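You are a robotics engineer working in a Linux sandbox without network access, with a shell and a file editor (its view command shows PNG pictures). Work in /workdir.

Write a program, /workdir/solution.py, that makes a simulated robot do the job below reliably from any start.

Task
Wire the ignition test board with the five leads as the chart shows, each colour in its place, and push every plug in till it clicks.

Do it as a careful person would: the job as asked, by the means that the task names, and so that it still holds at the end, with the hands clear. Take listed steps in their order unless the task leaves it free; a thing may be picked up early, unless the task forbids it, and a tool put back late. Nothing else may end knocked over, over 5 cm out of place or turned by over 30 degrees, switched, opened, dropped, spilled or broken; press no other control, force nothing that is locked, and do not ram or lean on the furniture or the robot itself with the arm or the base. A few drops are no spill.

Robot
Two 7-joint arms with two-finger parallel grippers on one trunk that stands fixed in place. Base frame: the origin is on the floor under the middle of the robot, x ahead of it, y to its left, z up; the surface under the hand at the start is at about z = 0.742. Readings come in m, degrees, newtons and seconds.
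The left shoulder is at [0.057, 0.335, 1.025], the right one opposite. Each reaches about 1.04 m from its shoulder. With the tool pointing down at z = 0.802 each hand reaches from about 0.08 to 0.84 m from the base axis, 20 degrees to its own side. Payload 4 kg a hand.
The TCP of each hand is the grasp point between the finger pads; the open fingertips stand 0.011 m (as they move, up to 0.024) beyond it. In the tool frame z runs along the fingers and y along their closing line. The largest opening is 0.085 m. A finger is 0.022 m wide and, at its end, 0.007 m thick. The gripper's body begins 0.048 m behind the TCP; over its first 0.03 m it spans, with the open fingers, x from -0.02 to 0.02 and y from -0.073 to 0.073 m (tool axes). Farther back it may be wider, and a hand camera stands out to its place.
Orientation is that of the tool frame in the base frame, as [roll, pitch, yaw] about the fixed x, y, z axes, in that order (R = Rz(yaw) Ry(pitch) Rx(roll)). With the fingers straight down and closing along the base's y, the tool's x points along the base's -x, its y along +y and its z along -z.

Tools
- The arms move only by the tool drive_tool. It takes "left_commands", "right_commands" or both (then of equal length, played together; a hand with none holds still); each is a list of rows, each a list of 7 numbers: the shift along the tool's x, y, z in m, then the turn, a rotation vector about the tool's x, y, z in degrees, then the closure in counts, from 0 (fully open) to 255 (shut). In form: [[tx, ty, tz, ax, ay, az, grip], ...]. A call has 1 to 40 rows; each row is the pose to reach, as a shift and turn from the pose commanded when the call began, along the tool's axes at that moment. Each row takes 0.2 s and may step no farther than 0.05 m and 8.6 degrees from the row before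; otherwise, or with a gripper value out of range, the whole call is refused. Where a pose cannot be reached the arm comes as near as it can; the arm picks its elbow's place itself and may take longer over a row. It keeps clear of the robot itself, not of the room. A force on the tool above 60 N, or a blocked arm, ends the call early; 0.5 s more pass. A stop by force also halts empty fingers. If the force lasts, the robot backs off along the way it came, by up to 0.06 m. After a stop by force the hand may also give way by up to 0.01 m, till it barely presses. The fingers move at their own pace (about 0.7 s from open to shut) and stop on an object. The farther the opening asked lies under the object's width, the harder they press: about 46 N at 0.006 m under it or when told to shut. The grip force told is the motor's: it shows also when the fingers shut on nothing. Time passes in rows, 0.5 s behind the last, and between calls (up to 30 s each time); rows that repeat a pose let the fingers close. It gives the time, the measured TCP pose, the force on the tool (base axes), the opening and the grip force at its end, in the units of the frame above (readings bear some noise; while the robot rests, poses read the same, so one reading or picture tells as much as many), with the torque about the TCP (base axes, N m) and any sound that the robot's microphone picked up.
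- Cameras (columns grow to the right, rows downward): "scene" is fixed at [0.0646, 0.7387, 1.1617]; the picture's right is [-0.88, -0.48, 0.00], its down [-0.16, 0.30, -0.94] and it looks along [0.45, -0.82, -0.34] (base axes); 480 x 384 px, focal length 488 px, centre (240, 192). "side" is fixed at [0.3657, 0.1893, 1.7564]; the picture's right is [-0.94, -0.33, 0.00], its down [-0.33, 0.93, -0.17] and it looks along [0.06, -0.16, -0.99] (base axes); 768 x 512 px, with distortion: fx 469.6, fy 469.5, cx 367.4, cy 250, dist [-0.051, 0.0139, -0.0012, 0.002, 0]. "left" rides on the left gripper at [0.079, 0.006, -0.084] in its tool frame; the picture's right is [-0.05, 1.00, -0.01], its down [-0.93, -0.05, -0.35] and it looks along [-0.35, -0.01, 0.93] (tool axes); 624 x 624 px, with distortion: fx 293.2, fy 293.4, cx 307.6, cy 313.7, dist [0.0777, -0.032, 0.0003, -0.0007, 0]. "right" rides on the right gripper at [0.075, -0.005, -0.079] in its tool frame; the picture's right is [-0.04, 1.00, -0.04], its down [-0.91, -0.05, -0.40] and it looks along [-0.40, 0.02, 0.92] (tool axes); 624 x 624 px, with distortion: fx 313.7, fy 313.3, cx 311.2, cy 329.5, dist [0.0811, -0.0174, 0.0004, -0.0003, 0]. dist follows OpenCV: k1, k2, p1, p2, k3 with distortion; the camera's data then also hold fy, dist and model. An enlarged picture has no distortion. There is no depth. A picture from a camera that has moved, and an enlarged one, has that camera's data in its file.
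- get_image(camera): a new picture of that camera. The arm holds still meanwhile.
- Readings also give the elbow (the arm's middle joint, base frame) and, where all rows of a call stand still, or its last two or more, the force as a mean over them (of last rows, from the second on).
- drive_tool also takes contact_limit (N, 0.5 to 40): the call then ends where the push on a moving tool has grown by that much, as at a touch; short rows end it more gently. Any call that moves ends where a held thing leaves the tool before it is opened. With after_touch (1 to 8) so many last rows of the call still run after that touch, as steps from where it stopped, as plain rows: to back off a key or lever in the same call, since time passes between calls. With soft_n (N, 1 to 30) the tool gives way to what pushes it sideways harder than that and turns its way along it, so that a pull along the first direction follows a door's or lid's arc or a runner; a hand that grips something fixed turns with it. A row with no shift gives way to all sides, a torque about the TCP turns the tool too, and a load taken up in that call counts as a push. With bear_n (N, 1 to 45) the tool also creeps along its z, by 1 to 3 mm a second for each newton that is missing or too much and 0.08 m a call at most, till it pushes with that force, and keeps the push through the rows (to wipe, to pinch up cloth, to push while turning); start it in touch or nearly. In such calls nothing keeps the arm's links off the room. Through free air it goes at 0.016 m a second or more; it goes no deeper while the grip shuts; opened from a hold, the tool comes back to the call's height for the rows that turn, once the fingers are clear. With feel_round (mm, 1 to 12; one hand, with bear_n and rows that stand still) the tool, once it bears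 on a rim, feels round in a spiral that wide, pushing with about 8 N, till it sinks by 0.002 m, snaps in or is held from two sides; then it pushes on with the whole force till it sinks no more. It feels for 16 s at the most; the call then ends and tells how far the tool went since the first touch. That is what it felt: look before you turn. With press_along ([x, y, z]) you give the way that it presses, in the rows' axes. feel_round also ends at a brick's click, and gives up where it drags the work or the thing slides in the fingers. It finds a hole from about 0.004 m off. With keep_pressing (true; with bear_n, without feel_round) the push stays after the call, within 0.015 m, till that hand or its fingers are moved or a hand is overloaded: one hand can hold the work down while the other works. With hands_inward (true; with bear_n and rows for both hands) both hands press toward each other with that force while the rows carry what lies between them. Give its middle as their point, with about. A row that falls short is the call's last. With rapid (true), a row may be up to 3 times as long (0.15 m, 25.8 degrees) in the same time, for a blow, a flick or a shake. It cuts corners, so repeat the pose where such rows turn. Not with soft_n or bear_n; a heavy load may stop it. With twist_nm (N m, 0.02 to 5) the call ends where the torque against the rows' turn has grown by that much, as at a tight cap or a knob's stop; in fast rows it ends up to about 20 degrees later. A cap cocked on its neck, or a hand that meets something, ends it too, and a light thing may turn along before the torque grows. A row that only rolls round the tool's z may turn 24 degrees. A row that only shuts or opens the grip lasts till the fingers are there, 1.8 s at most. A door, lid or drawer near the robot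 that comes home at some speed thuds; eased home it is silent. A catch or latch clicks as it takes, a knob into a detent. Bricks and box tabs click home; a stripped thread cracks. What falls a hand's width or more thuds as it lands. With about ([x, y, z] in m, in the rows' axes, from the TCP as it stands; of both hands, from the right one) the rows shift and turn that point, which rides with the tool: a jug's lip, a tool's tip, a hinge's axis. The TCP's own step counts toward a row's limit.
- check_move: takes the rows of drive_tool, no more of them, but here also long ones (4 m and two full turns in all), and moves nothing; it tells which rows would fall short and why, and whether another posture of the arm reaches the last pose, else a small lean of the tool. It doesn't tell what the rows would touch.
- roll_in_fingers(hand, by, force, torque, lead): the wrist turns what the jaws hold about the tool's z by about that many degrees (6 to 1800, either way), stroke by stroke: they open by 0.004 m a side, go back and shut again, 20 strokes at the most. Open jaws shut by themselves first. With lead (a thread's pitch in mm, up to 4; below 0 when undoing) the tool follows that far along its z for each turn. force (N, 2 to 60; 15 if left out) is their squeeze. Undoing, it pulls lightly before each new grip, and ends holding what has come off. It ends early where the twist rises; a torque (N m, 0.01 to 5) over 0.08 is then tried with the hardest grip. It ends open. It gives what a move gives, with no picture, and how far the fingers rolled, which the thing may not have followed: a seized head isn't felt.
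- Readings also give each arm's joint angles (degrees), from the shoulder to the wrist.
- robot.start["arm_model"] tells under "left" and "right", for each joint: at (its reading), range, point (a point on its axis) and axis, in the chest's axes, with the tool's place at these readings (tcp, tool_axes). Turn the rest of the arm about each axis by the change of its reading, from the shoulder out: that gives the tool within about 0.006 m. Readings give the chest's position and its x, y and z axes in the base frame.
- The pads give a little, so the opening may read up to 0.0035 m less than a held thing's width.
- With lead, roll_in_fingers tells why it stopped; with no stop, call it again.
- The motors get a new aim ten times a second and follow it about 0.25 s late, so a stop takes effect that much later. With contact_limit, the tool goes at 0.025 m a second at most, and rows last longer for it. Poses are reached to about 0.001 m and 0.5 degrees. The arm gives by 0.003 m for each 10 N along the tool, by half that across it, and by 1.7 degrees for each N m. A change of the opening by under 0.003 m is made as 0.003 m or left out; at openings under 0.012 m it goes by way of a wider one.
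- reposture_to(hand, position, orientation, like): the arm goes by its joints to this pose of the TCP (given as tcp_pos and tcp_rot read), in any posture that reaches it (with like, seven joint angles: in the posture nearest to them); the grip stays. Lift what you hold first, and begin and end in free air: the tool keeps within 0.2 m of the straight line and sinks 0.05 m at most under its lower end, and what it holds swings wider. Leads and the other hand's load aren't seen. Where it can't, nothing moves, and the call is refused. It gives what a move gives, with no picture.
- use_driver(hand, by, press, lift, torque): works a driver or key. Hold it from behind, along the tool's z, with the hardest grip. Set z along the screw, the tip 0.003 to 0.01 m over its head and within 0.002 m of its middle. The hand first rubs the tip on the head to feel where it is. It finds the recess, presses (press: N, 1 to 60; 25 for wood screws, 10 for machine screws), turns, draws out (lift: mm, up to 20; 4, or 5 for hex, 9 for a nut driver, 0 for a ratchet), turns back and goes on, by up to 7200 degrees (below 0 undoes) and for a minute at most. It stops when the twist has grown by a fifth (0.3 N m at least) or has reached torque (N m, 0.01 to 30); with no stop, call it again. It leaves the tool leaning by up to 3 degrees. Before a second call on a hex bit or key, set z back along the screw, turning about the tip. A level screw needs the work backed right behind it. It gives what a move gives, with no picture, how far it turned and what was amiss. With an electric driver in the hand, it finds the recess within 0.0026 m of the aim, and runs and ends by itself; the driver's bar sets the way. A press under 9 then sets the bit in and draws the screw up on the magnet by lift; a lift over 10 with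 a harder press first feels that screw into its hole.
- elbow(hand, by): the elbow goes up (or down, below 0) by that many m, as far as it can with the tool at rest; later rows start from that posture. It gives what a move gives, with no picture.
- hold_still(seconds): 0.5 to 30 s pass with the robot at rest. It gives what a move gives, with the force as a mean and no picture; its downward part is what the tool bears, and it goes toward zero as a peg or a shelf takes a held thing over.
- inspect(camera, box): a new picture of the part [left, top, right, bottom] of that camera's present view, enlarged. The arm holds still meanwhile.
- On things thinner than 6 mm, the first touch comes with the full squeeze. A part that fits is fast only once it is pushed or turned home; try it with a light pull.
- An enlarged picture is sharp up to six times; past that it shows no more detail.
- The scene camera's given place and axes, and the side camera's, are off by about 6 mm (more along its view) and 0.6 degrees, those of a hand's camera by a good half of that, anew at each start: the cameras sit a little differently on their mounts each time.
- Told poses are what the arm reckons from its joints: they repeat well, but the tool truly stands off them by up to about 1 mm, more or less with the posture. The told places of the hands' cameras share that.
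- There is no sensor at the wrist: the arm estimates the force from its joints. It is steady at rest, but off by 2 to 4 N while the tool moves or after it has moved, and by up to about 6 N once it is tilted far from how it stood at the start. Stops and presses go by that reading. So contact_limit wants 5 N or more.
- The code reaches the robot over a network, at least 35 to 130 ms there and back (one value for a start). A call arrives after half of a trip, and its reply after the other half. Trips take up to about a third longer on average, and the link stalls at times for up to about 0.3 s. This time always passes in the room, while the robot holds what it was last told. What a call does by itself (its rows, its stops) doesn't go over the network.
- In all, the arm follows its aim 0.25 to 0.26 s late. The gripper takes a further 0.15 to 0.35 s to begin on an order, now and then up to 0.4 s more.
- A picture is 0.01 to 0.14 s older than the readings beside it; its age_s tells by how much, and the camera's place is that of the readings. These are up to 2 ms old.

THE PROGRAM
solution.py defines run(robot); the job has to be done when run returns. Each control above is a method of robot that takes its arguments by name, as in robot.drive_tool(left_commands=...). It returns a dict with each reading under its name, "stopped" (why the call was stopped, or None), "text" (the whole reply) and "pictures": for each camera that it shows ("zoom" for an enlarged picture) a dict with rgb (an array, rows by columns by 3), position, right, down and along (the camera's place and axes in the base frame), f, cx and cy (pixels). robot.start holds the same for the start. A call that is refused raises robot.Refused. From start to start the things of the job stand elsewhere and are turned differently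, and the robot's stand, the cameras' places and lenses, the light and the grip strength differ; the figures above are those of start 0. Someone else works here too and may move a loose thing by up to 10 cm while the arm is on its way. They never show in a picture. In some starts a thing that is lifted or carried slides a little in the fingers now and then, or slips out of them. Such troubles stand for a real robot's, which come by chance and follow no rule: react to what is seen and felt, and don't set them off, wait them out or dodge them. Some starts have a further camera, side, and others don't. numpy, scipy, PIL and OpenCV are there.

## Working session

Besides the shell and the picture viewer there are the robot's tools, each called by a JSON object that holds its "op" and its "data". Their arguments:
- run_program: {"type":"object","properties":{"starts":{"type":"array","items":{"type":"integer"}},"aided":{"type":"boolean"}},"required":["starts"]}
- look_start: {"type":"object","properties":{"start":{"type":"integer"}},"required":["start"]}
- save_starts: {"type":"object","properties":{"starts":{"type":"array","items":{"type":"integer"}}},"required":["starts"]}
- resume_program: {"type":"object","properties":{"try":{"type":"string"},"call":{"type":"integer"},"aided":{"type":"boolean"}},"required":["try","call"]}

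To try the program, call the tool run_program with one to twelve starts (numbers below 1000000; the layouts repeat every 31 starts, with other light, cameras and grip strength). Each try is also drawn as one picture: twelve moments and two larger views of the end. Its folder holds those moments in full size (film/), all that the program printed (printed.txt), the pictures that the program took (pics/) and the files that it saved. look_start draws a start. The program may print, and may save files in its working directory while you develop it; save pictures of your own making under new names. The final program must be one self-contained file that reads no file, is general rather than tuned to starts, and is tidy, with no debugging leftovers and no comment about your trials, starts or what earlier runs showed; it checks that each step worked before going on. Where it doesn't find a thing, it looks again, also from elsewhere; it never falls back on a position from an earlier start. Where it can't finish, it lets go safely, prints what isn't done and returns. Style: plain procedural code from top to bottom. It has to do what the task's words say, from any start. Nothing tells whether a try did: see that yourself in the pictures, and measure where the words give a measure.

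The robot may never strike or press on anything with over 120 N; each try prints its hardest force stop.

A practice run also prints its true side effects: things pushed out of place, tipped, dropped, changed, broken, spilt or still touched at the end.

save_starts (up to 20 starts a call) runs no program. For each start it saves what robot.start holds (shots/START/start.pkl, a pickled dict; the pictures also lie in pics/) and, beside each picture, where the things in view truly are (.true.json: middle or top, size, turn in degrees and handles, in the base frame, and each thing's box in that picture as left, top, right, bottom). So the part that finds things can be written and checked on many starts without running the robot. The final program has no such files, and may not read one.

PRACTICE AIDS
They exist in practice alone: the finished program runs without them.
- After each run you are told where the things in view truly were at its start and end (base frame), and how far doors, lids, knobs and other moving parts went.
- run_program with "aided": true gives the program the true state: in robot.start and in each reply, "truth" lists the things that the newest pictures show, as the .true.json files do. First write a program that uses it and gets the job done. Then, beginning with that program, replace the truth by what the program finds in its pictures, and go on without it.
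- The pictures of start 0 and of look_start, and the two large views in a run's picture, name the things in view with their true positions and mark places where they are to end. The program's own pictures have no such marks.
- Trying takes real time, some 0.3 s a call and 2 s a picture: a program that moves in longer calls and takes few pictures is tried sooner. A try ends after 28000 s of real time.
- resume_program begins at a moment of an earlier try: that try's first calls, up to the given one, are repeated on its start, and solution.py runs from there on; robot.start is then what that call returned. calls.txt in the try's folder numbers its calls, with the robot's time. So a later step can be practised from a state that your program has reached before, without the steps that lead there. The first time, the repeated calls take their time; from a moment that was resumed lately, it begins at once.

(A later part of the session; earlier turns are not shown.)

```bash
cd /workdir && cat src/30_board.py src/40_leads.py | head -c 29000
```

```text
# ---------------------------------------------------------------- the board and its chart
# A board is [x, y, z, yaw, size]: the foot of its middle socket, and the way plugs go in.

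def from_board(board, local):
    """Base frame point of (into the board, to the left, up from the table)."""
    return board[:3] + np.asarray(local, float) @ frame(board[3]).T


def to_board(board, points):
    return (np.asarray(points) - board[:3]) @ frame(board[3])


def socket_points(board):
    return from_board(board, board[4] * np.array([[0, along, SOCKET_HEIGHT] for along in SOCKETS]))


def find_holes(view):
    """Pixels of small dark ovals that stand alone on a plain, pale ground."""
    grey = cv2.GaussianBlur(view["rgb"].astype(np.float32).mean(2), (0, 0), 0.7)
    ground = cv2.morphologyEx(grey, cv2.MORPH_CLOSE, np.ones((61, 61), np.uint8))
    count, labels, stats, centres = cv2.connectedComponentsWithStats(
        (grey < 0.55 * ground).astype(np.uint8))
    circle = np.array([heading(a)[:2] for a in range(0, 360, 12)])
    holes = []
    for label in range(1, count):
        x, y, wide, high, area = stats[label]
        if area < 6 or max(wide, high) > 58 or area < 0.5 * wide * high:
            continue
        rows, columns = np.nonzero(labels[y:y + high, x:x + wide] == label)
        spread, axes = np.linalg.eigh(np.cov(columns, rows) + np.eye(2) / 12)
        radii = 2 * np.sqrt(spread)
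        if radii[1] > 2.6 * radii[0] or area < 0.8 * np.pi * radii.prod():
            continue
        ring = np.vstack([centres[label] + circle * (radii * k + 2) @ axes.T for k in (1.4, 1.8)])
        around = pick_pixels(grey, ring, 0)
        pale = np.median(around)
        if np.sort(around)[12 if radii[0] > 6 else 0] < 0.8 * pale or pale < 0.7 * ground[y, x]:
            continue
        patch = np.s_[max(y - 2, 0):y + high + 2, max(x - 2, 0):x + wide + 2]
        weight = np.clip((0.75 - grey[patch] / pale) / 0.35, 0, 1)
        if weight.max() > 0.5:
            row, column = ndimage.center_of_mass(weight)
            holes.append([column + patch[1].start, row + patch[0].start])
    return np.reshape(holes, (-1, 2))


def socket_spots(job, view, height):
    """Where a view may show sockets, if they lie at this height: holes, and the fronts of plugs."""
    spots = on_plane(view, find_holes(view), height * UP, UP)
    if job["seated"]:
        board = job["board"]
        body = disc(0.008 * pixels_per_metre(view, board[:3]))
        thick = cv2.morphologyEx((label_colours(job, view)["labels"] >= 0).astype(np.uint8), cv2.MORPH_OPEN, body)
        middles = on_plane(view, cv2.connectedComponentsWithStats(thick)[3][1:], height * UP, UP)
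        spots = np.vstack([spots, middles + BODY_HALF * heading(board[3])])
    return spots[:, :2]


def match_row(spots, height, sizes):
    """The board whose sockets' spacing fits the most of these spots, or None."""
    tree, best = cKDTree(spots), (0.55 * len(SOCKETS), None)
    for first, second in zip(SOCKETS, SOCKETS[len(SOCKETS) // 2:]):
        steps = (spots[:, None] - spots[None]) / (first - second)
        size = np.linalg.norm(steps, axis=2)
        for i, j in zip(*np.nonzero((size > sizes[0]) & (size < sizes[1]) & (steps[..., 1] > 0.5 * size))):
            middle = spots[j] - second * steps[i, j]
            miss = tree.query(middle + SOCKETS[:, None] * steps[i, j])[0]
            score = np.clip(1 - (miss / 0.007) ** 2, 0, 1).sum()
            if score > best[0]:
                best = score, np.r_[middle, height - SOCKET_HEIGHT * size[i, j], yaw_of(steps[i, j]) - 90, size[i, j]]
    log('row', len(spots), best)  #DEV
    return best[1]


def match_holes(view, board, within):
    """The (view, pixel, socket) of each hole that lies where the board has a socket."""
    holes = find_holes(view)
    if not len(holes):
        return []
    spots = on_plane(view, holes, board[:3], heading(board[3]))
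    miss, nearest = cKDTree(spots).query(socket_points(board))
    return [(view, holes[nearest[k]], k) for k in np.nonzero(miss < within)[0]]


def hole_errors(board, sightings):
    """By how many millimetres each sighting misses its socket."""
    points = socket_points(board)
    return np.concatenate([(project(view, points[k]) - pixel) * 1000 / pixels_per_metre(view, points[k])
                           for view, pixel, k in sightings])


def fit_board(board, sightings, spread):
    """The board that fits the sightings; spread is how far each of its numbers may be off."""
    fit = least_squares(lambda change: np.r_[hole_errors(board + change * spread, sightings) / 0.15, change],
                        np.zeros(5), loss="soft_l1", f_scale=3)
    return board + fit.x * spread


def survey(job):
    """Look for the row of sockets from one place after another. Yields (board, views)."""
    height, sizes = ROUGH_TABLE_Z + SOCKET_HEIGHT, (0.75, 1.3)
    if "board" in job:
        height, sizes = socket_points(job["board"])[0, 2], job["board"][4] * np.array([0.97, 1.03])
    for x, y, z, yaw in ((0.38, 0.06, 0.22, 0), (0.46, -0.08, 0.24, 0), (0.46, 0.25, 0.24, 0),
                         (0.40, 0.10, 0.28, -20)):
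        for hand, side in SIDES.items():
            rest(job, OTHER[hand])
            job["grip"][hand] = 0
            if travel(job, hand, (np.array([x, y * side, ROUGH_TABLE_Z + z]), tool_axes(yaw * side, 28))):
                views = [look(job, hand, [left, 190, left + 240, 430]) for left in (0, 192, 384)]
                board = match_row(np.vstack([socket_spots(job, view, height) for view in views]), height, sizes)
                if board is not None:
                    yield board, views


def measure_board(job, board, views):
    """Measure a roughly known board by seeing its sockets from many sides. False if they don't fit."""
    spread = np.array([0.03, 0.03, 0.01, 3, 0.05])
    if "board" in job:
        board, spread[[2, 4]] = np.r_[board[:2], job["table"], board[3], job["board"][4]], 0
    sightings = [seen for view in views for seen in match_holes(view, board, 0.008)]
    for hand in sorted(SIDES, key=lambda hand: is_at(job, hand, rest_pose(hand))):
        rest(job, OTHER[hand])
        job["grip"][hand] = 0
        arrived = False
        for tilt, back, left, height in ((15, 0.12, 0.06, 0.16), (-5, 0.04, 0.12, 0.16), (15, 0.09, 0.19, 0.09)):
            left = 0.015 + left * SIDES[hand]
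            pose = within_reach(job, hand, (from_board(board, [-back, left, height]), tool_axes(board[3], tilt)))
            arrived = move(job, hand, [pose]) if arrived else travel(job, hand, pose)
            views.append(look_at(job, hand, from_board(board, [0, left, SOCKET_HEIGHT]), 0.11))
            sightings += match_holes(views[-1], board, 0.014)
            board = fit_board(board, sightings, spread) if sightings else board
    sightings = [seen for view in views for seen in match_holes(view, board, 0.004) if seen[2] not in job["seated"]]
    if (len({id(view) for view, _, _ in sightings}) < (2 if "board" in job else 4)
            or len({socket for _, _, socket in sightings}) < 0.65 * (len(SOCKETS) - len(job["seated"]))):
        return False
    board = fit_board(board, sightings, spread)
    log('board', board, 'err', hole_errors(board, sightings).std(), len(sightings))  #DEV
    if hole_errors(board, sightings).std() > 1.2:
        return False
    job["board"], job["table"] = board, board[2]
    return True


def find_board(job):
    """Look for the board where it last stood, then all over the table."""
    job["board_in_doubt"] = False
    if "board" in job and measure_board(job, job["board"], []):
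        return True
    return any(measure_board(job, board, views) for board, views in survey(job))


def board_stands(job):
    """Whether the cameras, from over the table, still see the free sockets where they were."""
    board, seen = job["board"], set()
    for hand, side in SIDES.items():
        view = look_at(job, hand, from_board(board, [0, 0.015 + 0.125 * side, SOCKET_HEIGHT]), 0.16)
        seen |= {socket for _, _, socket in match_holes(view, board, 0.007)}
    log('stands', sorted(int(k) for k in seen), len(SOCKETS) - len(job['seated']))  #DEV
    return 2 * len(seen) >= len(SOCKETS) - len(job["seated"]) and seen.isdisjoint(job["seated"])


def chart_dots(view):
    """The chart's row of terminals in a picture, as pixels from the board's left to its right."""
    bright = cv2.GaussianBlur(view["rgb"].max(2).astype(np.float32), (0, 0), 0.7)
    paper = cv2.morphologyEx(bright, cv2.MORPH_CLOSE, np.ones((41, 41), np.uint8))
    dark = cv2.morphologyEx((bright < 0.42 * paper).astype(np.uint8), cv2.MORPH_OPEN, disc(7))
    _, _, stats, dots = cv2.connectedComponentsWithStats(dark)
    wide, high, area = stats[:, 2:].T
    keep = (area > 0.6 * wide * high) & (np.maximum(wide, high) < np.minimum(1.7 * np.minimum(wide, high), 35))
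    dots, area = dots[keep], area[keep]
    for i in range(len(dots)):
        for j in np.nonzero(dots[:, 0] > dots[i, 0] + 150)[0]:
            along = (dots[j] - dots[i]) / np.linalg.norm(dots[j] - dots[i])
            in_row = np.abs((dots - dots[i]) @ [-along[1], along[0]]) < 3
            in_row &= np.abs(np.log(area / np.sqrt(area[i] * area[j]))) < 0.6
            if in_row.sum() == len(SOCKETS):
                return dots[in_row][np.argsort(-dots[in_row, 0])], np.sqrt(area[in_row].mean() / np.pi)
    return None, 0


def chart_ends(view):
    """The two sockets of each colour, from the lines that leave the chart's terminals, or None."""
    dots, size = chart_dots(view)
    if dots is None:
        return None
    along = (dots[0] - dots[-1]) / np.linalg.norm(dots[0] - dots[-1])
    below = np.array([along[1], -along[0]])
    patch = np.array([a * along + b * below for a in np.linspace(-1.6, 1.6, 25) for b in (1.8, 2.3, 2.8)])
    ends = {colour: [] for colour in COLOURS}
    for socket, dot in enumerate(dots):
        rgb = np.stack([pick_pixels(view["rgb"][..., k], dot + size * patch, 0) for k in range(3)], -1)
        paper = np.median(rgb[np.argsort(rgb.min(1))[-20:]], axis=0) + 1
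        hue, saturation, value = cv2.cvtColor((rgb / paper).astype(np.float32)[None], cv2.COLOR_RGB2HSV)[0].T
        line = (saturation > 0.45) & (value > 0.35)
        if line.sum() >= 6:
            ends[COLOURS[np.bincount(nearest_colour(hue[line])).argmax()]].append(socket)
    return ends if all(len(sockets) == 2 for sockets in ends.values()) else None


def read_chart(job):
    """Look for the chart all along the back of the board, first with the nearer hand."""
    board = job["board_at_chart"] = job["board"]
    for back, radius, nearer in ((0.02, 0.25, True), (0.05, 0.32, True), (0.0, 0.22, False)):
        for left in (0.05, 0.17, -0.06, 0.27, -0.15):
            pose = from_board(board, [-back, left, 0.31]), tool_axes(board[3], 40)
            hand = "left" if (pose[0][1] > 0) == (nearer or abs(pose[0][1]) > 0.15) else "right"
            rest(job, OTHER[hand])
            if travel(job, hand, within_reach(job, hand, pose)):
                ends = chart_ends(look_at(job, hand, from_board(board, [0.23, left, 0.16]), radius))
                if ends:
                    return ends
    return None


# ---------------------------------------------------------------- seeing the leads
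# A plug is {"colour": index, "pose": [x, y, z, yaw, pitch, roll]}: its body's middle and the
# way its pin points. In a view's labels, values under 0 are no lead:

TABLE, ELSE, UNSEEN = -1, -2, -3


def tint(rgb):
    red, green, blue = np.moveaxis(np.log(rgb + 8), -1, 0)
    return np.stack([red - green, blue - (red + green) / 2], -1)


def label_colours(job, view):
    """Sort the pixels into the leads' colours; the warm ones are told from the wood beside them."""
    board = job["board"]
    rgb = view["smooth"] = cv2.GaussianBlur(view["rgb"].astype(np.float32), (0, 0), 0.8)
    hue, saturation, value = np.moveaxis(cv2.cvtColor(rgb, cv2.COLOR_RGB2HSV), -1, 0)
    view["hue"], view["chroma"] = hue, saturation * value
    tcp, axes = view["tool"]
    reach = np.interp(view["opening"], [0.03, 0.085], [FINGERTIP, 0.012]) + 0.002
    tips = [[PAD_HALF, side * (view["opening"] / 2 + PAD_THICK), reach] for side in (-1, 1)]
    view["finger_row"] = project(view, tcp + tips @ axes.T)[:, 1].min()

    rows, columns = np.mgrid[4:rgb.shape[0]:8, 4:rgb.shape[1]:8].reshape(2, -1)
    spots = to_board(board, on_plane(view, np.c_[columns, rows], board[:3], UP))
    wood = ((rows < view["finger_row"]) & (np.abs(spots[:, 0] + 0.17) < 0.16) & (np.abs(spots[:, 1]) < 0.42)
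            & (np.abs(wrap(hue[rows, columns] - 45)) < 55) & (saturation[rows, columns] > 0.1))
    if wood.sum() > 150:
        job["wood"] = np.median(rgb[rows[wood], columns[wood]], axis=0)
    wood = job["wood"]
    cord = 2 * CORD_RADIUS * view["focal"][0] / (1.3 * (view["position"][2] - board[2]))

    # Against the wood as white, a thin cord keeps its hue however much it is blurred into the table.
    angle, vivid, top = np.moveaxis(cv2.cvtColor((rgb / wood).astype(np.float32), cv2.COLOR_RGB2HSV), -1, 0)
    angle, bright, near = wrap(angle), value / wood.max(), disc(min(cord + 2, 9))
    strong = (vivid > 0.25) & ((vivid * top > 0.5 * cv2.dilate(vivid * top, near)) | (vivid > 0.8 * cv2.dilate(vivid, near)))
    thin = cv2.morphologyEx(vivid, cv2.MORPH_TOPHAT, disc(min(3 * cord + 2, 15))) > 0.3
    counts = ndimage.gaussian_filter1d(np.histogram(angle[strong], 60, (0, 60))[0] * 1.0, 3)
    low, high = 8 + counts[8:20].argmin(), 38 + counts[38:48].argmin()
    red = (angle > -35) & (angle < low) & ((wrap(hue) < 14) | (rgb[..., 1] < 0.8 * wood[1]))
    yellow = (angle >= high) & (angle < 95) & (hue > 36)
    masks = [red & (bright > 0.45),
             ~red & ~yellow & (angle > 0) & (angle < high + 10) & (bright > 1.0),
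             yellow & (bright > 1.0),
             (np.abs(wrap(angle - 153)) < 35) & (saturation > 0.25) & (bright > 0.35),
             (np.abs(wrap(angle - 230)) < 15) & (hue > 190) & (saturation > np.where(thin, 0.15, 0.43)) & (bright > 0.45)]
    unlike = np.linalg.norm(tint(rgb) - tint(wood), axis=-1)
    labels = np.where((unlike < 0.25) & (bright > 0.4), TABLE, ELSE).astype(np.int8)
    for colour, mask in enumerate(masks):
        mask = cv2.morphologyEx((mask & strong).astype(np.uint8), cv2.MORPH_OPEN, disc(min(cord / 3, 5)))
        labels[mask > 0] = colour
    view["labels"] = labels
    return view


def labels_at(view, points):
    pixels = project(view, points)
    return np.where(pixels[..., 1] < view["finger_row"], pick_pixels(view["labels"], pixels, UNSEEN), UNSEEN)


def table_grid(board, low, high, cell):
    """Points on the table between two corners of the board's frame."""
    x, y = np.mgrid[low[0]:high[0]:cell, low[1]:high[1]:cell]
    return from_board(board, np.stack([x, y, 0 * x], -1))


def is_off_board(board, points):
    local = to_board(board, points)[..., :2] / board[4]
    return ((local < BOARD_BOXES[CASE, 0, :2]) | (local > BOARD_BOXES[CASE, 1, :2])).any(-1)


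def plug_stencil():
    """Points (mm) on and around a plug seen from above, and what its colour there counts."""
    groups = [(range(-11, 12, 2), (-4, 0, 4), 1.0), ((-15, -18, -21), (-2.3, 2.3), 0.25),
              ((-25, -28, -31), (0,), 0.15), (range(-12, 13, 4), (-10, 10), -0.35),
              ((17, 20, 23, 26), (-3, 0, 3), -0.4), ((-19, -23, -27), (-7, 7), -0.25)]
    return np.array([[x, y, weight / len(xs) / len(ys)] for xs, ys, weight in groups for x in xs for y in ys])


def spot_plugs(job, views, colours, low, high):
    """Likely plugs in a part of the table, the likeliest first."""
    board, stencil = job["board"], plug_stencil()
    grid = table_grid(board, low, high, 0.001)
    yaws = np.arange(0, 360, 7.5)
    offsets = np.array([stencil[:, :2] @ frame(yaw)[:2, :2].T * board[4] for yaw in yaws])
    offsets = np.rint(offsets).astype(int)
    found = []
    for height in (0.006, 0.011, 0.017, 0.023, 0.030, 0.038):
        seen = np.array([labels_at(view, grid + height * board[4] * UP) for view in views])
        looks = np.maximum((seen != UNSEEN).sum(0), 1 if height < 0.012 else 2)
        covered = ((seen >= 0).sum(0) == looks) & is_off_board(board, grid)
        for colour in colours:
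            share = np.pad(covered * (0.3 + 0.7 * np.sqrt((seen == colour).sum(0) / looks)), 40)
            thick = cv2.blur(share, (9, 9))
            cells = 2 * np.argwhere(thick[::2, ::2] > 0.66)[:1500]
            if not len(cells):
                continue
            where = cells[:, None, None] + offsets
            scores = share[where[..., 0], where[..., 1]] @ stencil[:, 2]
            for cell, score in zip(cells - 40, scores):
                point = grid[tuple(cell)] + height * board[4] * UP
                found.append({"colour": colour, "score": score.max() - 2 * height,
                              "pose": np.r_[point, wrap(yaws[score.argmax()] + board[3]), 0, 0]})
    plugs = []
    for plug in sorted(found, key=lambda plug: -plug["score"]):
        if plug["score"] > 0.6 and not any(overlap(plug, other) for other in plugs):
            plugs.append(plug)
    return plugs


def in_plug(pose, points):
    return (points - pose[:3]) @ frame(*pose[3:])


def from_plug(pose, local):
    return pose[:3] + np.asarray(local) @ frame(*pose[3:]).T


def overlap(plug, other):
    along, across, _ = np.abs((plug["pose"][:3] - other["pose"][:3]) @ frame(other["pose"][3]))
    return plug["colour"] == other["colour"] and along < 0.027 and across < 0.009


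def plug_parts(size):
    """Body, tail and pin, each as the corners of a convex shape."""
    def ring(x, radius):
        return [[x, *(radius * heading(a)[:2])] for a in range(0, 360, 20)]

    octant = np.array([heading(a, b) for a in (0, 30, 60, 90) for b in (0, 30, 60)] + [UP])
    core = np.array([BODY_HALF, BODY_RADIUS, BODY_RADIUS]) - BODY_ROUND
    body = np.vstack([(core + BODY_ROUND * octant) * [a, b, c]
                      for a in (-1, 1) for b in (-1, 1) for c in (-1, 1)])
    tail = ring(-BODY_HALF, TAIL_RADII[0]) + ring(-BODY_HALF - TAIL_LENGTH, TAIL_RADII[1])
    end = BODY_HALF + PIN_LENGTH
    pin = ring(BODY_HALF, PIN_RADIUS) + ring(end - 0.002, PIN_RADIUS) + ring(end, PIN_RADIUS / 2)
    return [size * np.array(part) for part in (body, tail, pin)]


def outline(view, pose, parts):
    """Points of the plug's outline in a view: (in the plug's frame, outward way, on the pin)."""
    hulls = []
    for part in parts:
        pixels = project(view, from_plug(pose, part)).astype(np.float32)
        order = cv2.convexHull(pixels, returnPoints=False)[:, 0]
        hulls.append((pixels[np.r_[order, order[0]]], part[np.r_[order, order[0]]]))
    millimetre = pixels_per_metre(view, pose[:3]) / 1000
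    found = []
    for number, (pixels, points) in enumerate(hulls):
        sides = np.diff(pixels, axis=0)
        run = np.r_[0, np.cumsum(np.linalg.norm(sides, axis=1) + 1e-6)]
        for at in np.arange(0, run[-1], millimetre * (0.5 if number == 2 else 1)):
            k = np.searchsorted(run, at, "right") - 1
            share = (at - run[k]) / (run[k + 1] - run[k])
            pixel = (pixels[k] + share * sides[k]).tolist()
            if all(cv2.pointPolygonTest(hull[0], pixel, True) < -0.7 * millimetre
                   for other, hull in enumerate(hulls) if other != number):
                outward = np.array([sides[k, 1], -sides[k, 0]]) / (run[k + 1] - run[k])
                found.append([*(points[k] + share * (points[k + 1] - points[k])), *outward, number == 2])
    found = np.reshape(found, (-1, 6))
    return found[:, :3], found[:, 3:5], found[:, 5] > 0


def colour_strength(view, colour):
    """How strongly each pixel shows a lead's colour."""
    if ("strength", colour) not in view:
        own = view["labels"] == colour
        middle = HUES[COLOURS[colour]]
        middle += np.median(wrap(view["hue"][own] - middle)) if own.any() else 0
        wide = 18 if colour < 3 else 55
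        gate = np.clip(2 - 2 * np.abs(wrap(view["hue"] - middle)) / wide, 0, 1)
        level = np.median(view["chroma"][own]) if own.any() else 100
        view["strength", colour] = (view["chroma"] * gate / level).astype(np.float32)
    return view["strength", colour]


def behind_pads(view, points):
    """Which points a finger of the view's own hand hides or touches."""
    tcp, axes = view["tool"]
    eye, points = (view["position"] - tcp) @ axes, (points - tcp) @ axes
    way = points + np.linspace(0, 0.4, 25)[:, None, None] * (eye - points)
    return ((np.abs(way[..., 0]) < PAD_HALF + 0.001) & (way[..., 2] < FINGERTIP + 0.001)
            & (np.abs(way[..., 1]) > view["opening"] / 2 - 0.0015)).any(0)


def find_edges(view, plug, parts, within):
    """For points of the outline, the edge in the picture near each: (points, pixels, outward)."""
    points, outward, on_pin = outline(view, plug["pose"], parts)
    shown = ~behind_pads(view, from_plug(plug["pose"], points))
    points, outward, on_pin = points[shown], outward[shown], on_pin[shown]
    if not len(points):
        return points, outward, outward, 0
    pixels = project(view, from_plug(plug["pose"], points))
    span = max(within * pixels_per_metre(view, plug["pose"][:3]), 2.5)
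    steps = np.arange(-span - 1.5, span + 1.6, 0.25)
    where = (pixels[:, None] + steps[:, None] * outward[:, None]).astype(np.float32)
    strength = cv2.remap(colour_strength(view, plug["colour"]), where, None, cv2.INTER_LINEAR,
                         borderMode=cv2.BORDER_REPLICATE)
    rgb = cv2.remap(view["smooth"], where, None, cv2.INTER_LINEAR, borderMode=cv2.BORDER_REPLICATE)
    look_of = np.dstack([tint(rgb) * 2.5, np.log(rgb.mean(-1) + 8) * 0.5])
    fall = np.where(on_pin[:, None], np.linalg.norm(look_of[:, :-12] - look_of[:, 12:], axis=-1),
                    strength[:, :-12] - strength[:, 12:])
    steps = steps[6:-6]
    best = (fall * (1 - 0.5 * (steps / span) ** 2)).argmax(1)
    good = (fall[np.arange(len(best)), best] > 0.12) & (best > 0) & (best < len(steps) - 1)
    edges = pixels + steps[best][:, None] * outward
    return points[good], edges[good], outward[good], len(points)


def fit_plug(job, views, plug, doubts, searches=(0.004, 0.0025, 0.0012, 0.0007), with_pin=True):
    """Fit the plug's outline to the pictures. doubts(pose) weighs what is known beforehand.

    The result's "support" is the share of the outline that lies on an edge.
    """
    parts = plug_parts(job["board"][4])[:3 if with_pin else 2]
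    plug = dict(plug, support=0.0)
    for within in searches:
        edges = [(view, *find_edges(view, plug, parts, within)) for view in views]

        def misses(pose):
            return np.concatenate([((project(view, from_plug(pose, points)) - pixels) * outward).sum(1)
                                   / pixels_per_metre(view, pose[:3]) for view, points, pixels, outward, _ in edges])

        def errors(pose):
            miss = misses(pose) / (within / 4)
            return np.r_[np.sign(miss) * np.sqrt(np.log1p(miss ** 2)), doubts(pose)]

        if sum(len(edge[1]) for edge in edges) < 12:
            return dict(plug, support=0.0)
        plug["pose"] = least_squares(errors, plug["pose"], x_scale=[0.001] * 3 + [3, 3, 10], max_nfev=15).x
        plug["support"] = (np.abs(misses(plug["pose"])) < 0.0004).sum() / sum(edge[4] for edge in edges)
    return plug


def fit_lying_plug(job, views, plug):
    """Fit a plug on the table, trying it both ways round, on a face and on an edge, level and then tipped."""
    def better(best, guess):
        fit = fit_plug(job, views, dict(plug, pose=guess), lambda pose: (pose - guess) / [1, 1, 0.004, 99, 7, 8])
        return max(best, fit, key=lambda fit: fit["support"])

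    best = {"support": -1}
    for slide, swing, pitch in ((0, 0, 0), (0, 0, 22), (0, 0, -22), (0, 18, 10), (0, -18, 10),
                                (0.008, 0, 15), (-0.008, 0, 15), (0.008, 0, -15), (-0.008, 0, -15)):
        for turn, roll in itertools.product((0, 180), (0, 45)):
            best = better(best, plug["pose"] + [*slide * heading(plug["pose"][3]), turn + swing, pitch, roll])
        best = better(best, best["pose"] * [1, 1, 1, 1, -1, -1] + [0, 0, 0, 180, 0, 0])
        if best["support"] > 0.72:
            break
    best["pose"][3] = wrap(best["pose"][3])
    return best


def lead_beads(job, views, low, high, cell):
    """The leads in a part of the table as balls: rows of x, y, z, radius, colour."""
    board = job["board"]
    heights = np.r_[CORD_RADIUS * board[4]:0.062:1.5 * cell]
    grid = table_grid(board, low, high, cell)
    best, beside = np.zeros((len(COLOURS), *grid.shape[:2], 3)), is_off_board(board, grid)
    for view in views:
        view["depth"] = sum(cv2.distanceTransform((view["labels"] == colour).astype(np.uint8), cv2.DIST_L2, 5)
                            for colour in range(len(COLOURS)))
    for height in heights:
        cells = np.argwhere((labels_at(views[0], grid + height * UP) != TABLE) & beside)
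        points = grid[tuple(cells.T)] + height * UP
        seen = np.array([labels_at(view, points) for view in views])
        keep = ((seen >= 0) | (seen == UNSEEN)).all(0) & (seen >= 0).any(0)
        cells, points, seen = cells[keep], points[keep], seen[:, keep]
        room = np.array([pick_pixels(view["depth"], project(view, points), 0)
                         * ((points - view["position"]) @ view["axes"][2]) / view["focal"][0] for view in views])
        for colour in range(len(COLOURS)):
            count = (seen == colour).sum(0)
            radius = np.minimum(np.where(seen == colour, room, 1).min(0), height + 0.001)
            score = radius * (0.6 + 0.4 * count / len(views)) * (1 - 4 * height)
            better = (count >= (2 if height > 0.007 else 1)) & (score > best[(colour, *cells.T, 0)])
            better &= count + (seen == UNSEEN).sum(0) >= 2
            best[(colour, *cells[better].T)] = np.c_[score, 0 * score + height, radius][better]
    beads = []
    for colour, layer in enumerate(best):
        score = layer[..., 0]
        ridge = (layer[..., 2] > 0.0009) & (score >= 0.8 * ndimage.maximum_filter(score, 3))
        beads.append(np.c_[grid[ridge] + layer[ridge, 1:2] * UP, layer[ridge, 2], np.full(ridge.sum(), colour)])
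    return np.vstack(beads)


def trace_cord(beads, plug):
    """Follow a plug's cord from its body on: the points, and how far along each lies."""
    own = beads[beads[:, 4] == plug["colour"], :3]
    path = list(from_plug(plug["pose"], [[-0.015, 0, 0], [-0.019, 0, 0], [-0.023, 0, 0]]))
    while len(path) < 80 and len(own):
        ahead, aside, up = ((own - path[-1]) @ frame(yaw_of(path[-1] - path[-3]))).T
        cost = np.where((ahead > 0.0035) & (ahead < 0.026) & (np.abs(aside) < 0.0015 + 0.5 * ahead),
                        ahead + 2.5 * np.abs(aside) + 0.2 * np.abs(up), np.inf)
        if np.isinf(cost.min()):
            break
        near = own[np.linalg.norm(own[:, :2] - own[cost.argmin(), :2], axis=1) < 0.0025]
        path.append(np.r_[near[:, :2].mean(0), np.median(near[:, 2])])
    path = np.array(path)
    path[:, 2] = ndimage.median_filter(path[:, 2], 5, mode="nearest")
    return path, 0.015 + np.r_[0, np.cumsum(np.linalg.norm(np.diff(path[:, :2], axis=0), axis=1))]


def is_lead(job, views, plug):
    """Whether this is a lead's plug: a thing of its colour on a tray has no bare table round it, and no cord."""
    board = job["board"]
    ring = plug["pose"][:3] + [radius * heading(yaw) for yaw in range(0, 360, 10) for radius in (0.025, 0.035)]
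    seen = []
    for view in views:
        before = to_board(board, on_plane(view, project(view, ring), board[:3], UP))[:, 0] < -0.005
        seen += list(labels_at(view, ring[before | is_off_board(board, ring + 0.06 * heading(board[3]))]))
    clutter = seen.count(ELSE) / max(len(seen) - seen.count(UNSEEN), 20)
    return clutter < (0.55 if trace_cord(job["scene"]["beads"], plug)[1][-1] > 0.09 else 0.3)


def overview(job, shift=(0, 0)):
    """Both cameras look down on the table before the board."""
    board = job["board"]
    for hand in sorted(SIDES, key=lambda hand: job["aim"][hand][0][2]):
        job["grip"][hand] = 0
        point = from_board(board, [shift[0] - 0.17, shift[1] + 0.025 + 0.17 * SIDES[hand], 0.29])
        travel(job, hand, within_reach(job, hand, (point, tool_axes(board[3], 6))))
    views = [label_colours(job, look(job, hand)) for hand in SIDES]
    low, high = (-0.44, -0.50), (0.05, 0.56)
    scene = job["scene"] = {"views": views, "beads": lead_beads(job, views, low, high, 0.0015)}
    scene["plugs"] = [plug for plug in spot_plugs(job, views, range(len(COLOURS)), low, high) if is_lead(job, views, plug)]
    for plug in scene["plugs"]:
        plug["score"] += 4 * min(trace_cord(scene["beads"], plug)[1][-1], 0.1)


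def close_look(job, hand, point):
    """Three near pictures of a point; they also renew the scene's beads round it."""
    board, scene = job["board"], job["scene"]
   
```

```bash
cd /workdir && cat src/30_board.py src/40_leads.py | tail -c +29001
```

```text
 rest(job, OTHER[hand])
    job["grip"][hand] = 0
    views = []
    for back, left, tilt in ((0.04, 0.11, 0), (0.04, -0.11, 0), (0.17, 0.0, 8)):
        axes = tool_axes(board[3], tilt)
        tcp = point + frame(board[3]) @ [-back, left * SIDES[hand], 0] - axes @ job["camera"][hand]["mount"][0]
        pose = within_reach(job, hand, (np.r_[max(tcp[0], 0.27), tcp[1], board[2] + 0.21], axes))
        if not (views and move(job, hand, [pose])):
            travel(job, hand, pose)
        views.append(label_colours(job, look_at(job, hand, point, 0.10)))
    spot = to_board(board, point)[:2]
    far = np.abs(to_board(board, scene["beads"][:, :3])[:, :2] - spot).max(1) > 0.075
    scene["beads"] = np.vstack([scene["beads"][far], lead_beads(job, views, spot - 0.075, spot + 0.075, 0.0008)])
    return views


def amend_beads(job, views, plug, neighbours):
    """Drop the false beads that a plug's own colour makes above it, and add its neighbours' pins."""
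    beads, middle = job["scene"]["beads"], plug["pose"][:3]
    backed = np.zeros(len(beads), bool)
    for view in views:
        behind = on_plane(view, project(view, beads[:, :3]), middle, UP)
        along, left, _ = ((behind - middle) @ frame(plug["pose"][3])).T
        backed |= (np.abs(along + 0.003) < 0.018) & (np.abs(left) < 0.008)
    false = backed & (beads[:, 4] == plug["colour"]) & (beads[:, 2] > middle[2] + 0.012)
    pins = [[*from_plug(other["pose"], [along * job["board"][4], 0, 0]), PIN_RADIUS, ELSE]
            for other in neighbours if other["score"] > 1 and not overlap(plug, other)
            for along in np.linspace(BODY_HALF + 0.002, BODY_HALF + PIN_LENGTH - 0.001, 16)]
    job["scene"]["beads"] = np.vstack([beads[~false], *pins])


def measure_plug(job, hand, plug):
    """The plug as it is seen from near, or None if it isn't there."""
    middle = plug["pose"][:3]
    views = close_look(job, hand, middle - 0.015 * heading(plug["pose"][3]))
    spot = to_board(job["board"], middle)[:2]
    loose = [other for other in spot_plugs(job, views, range(len(COLOURS)), spot - 0.07, spot + 0.07)
             if not is_seated(job, other)]
    near = [other for other in loose
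            if other["colour"] == plug["colour"] and np.linalg.norm(other["pose"][:2] - middle[:2]) < 0.03]
    fits = [fit_lying_plug(job, views, other) for other in near[:3]]
    log('close', [(f['pose'], round(float(f['score']), 2), round(float(f['support']), 2)) for f in fits])  #DEV
    fits = [fit for fit in fits if fit["support"] > 0.35 and not is_seated(job, fit) and is_lead(job, views, fit)]
    if not fits:
        return None
    best = max(fits, key=lambda fit: fit["support"] - 20 * np.linalg.norm(fit["pose"][:2] - middle[:2]))
    amend_beads(job, views, best, loose)
    return best


def cord_end(job, colour):
    """A stand-in for a plug that is out of sight: where its cord comes nearest to the board."""
    beads = job["scene"]["beads"]
    own = beads[beads[:, 4] == colour, :3]
    for end in own[np.argsort(-to_board(job["board"], own)[:, 0])][::5]:
        yaw = yaw_of(end - own[np.linalg.norm(own[:, :2] - end[:2], axis=1) < 0.02].mean(0))
        plug = {"colour": colour, "pose": np.r_[end + 0.02 * heading(yaw), yaw, 0, 0]}
        if trace_cord(beads, plug)[1][-1] > 0.12:
            return plug
    return None


def is_seated(job, plug):
    """Whether this is one of the plugs that have been pushed home."""
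    into, left, up = to_board(job["board"], plug["pose"][:3])
    return any(colour == plug["colour"] and abs(left - SOCKETS[socket] * job["board"][4]) < 0.01
               and into + 0.8 * up > -0.02 for socket, colour in job["seated"].items())
```

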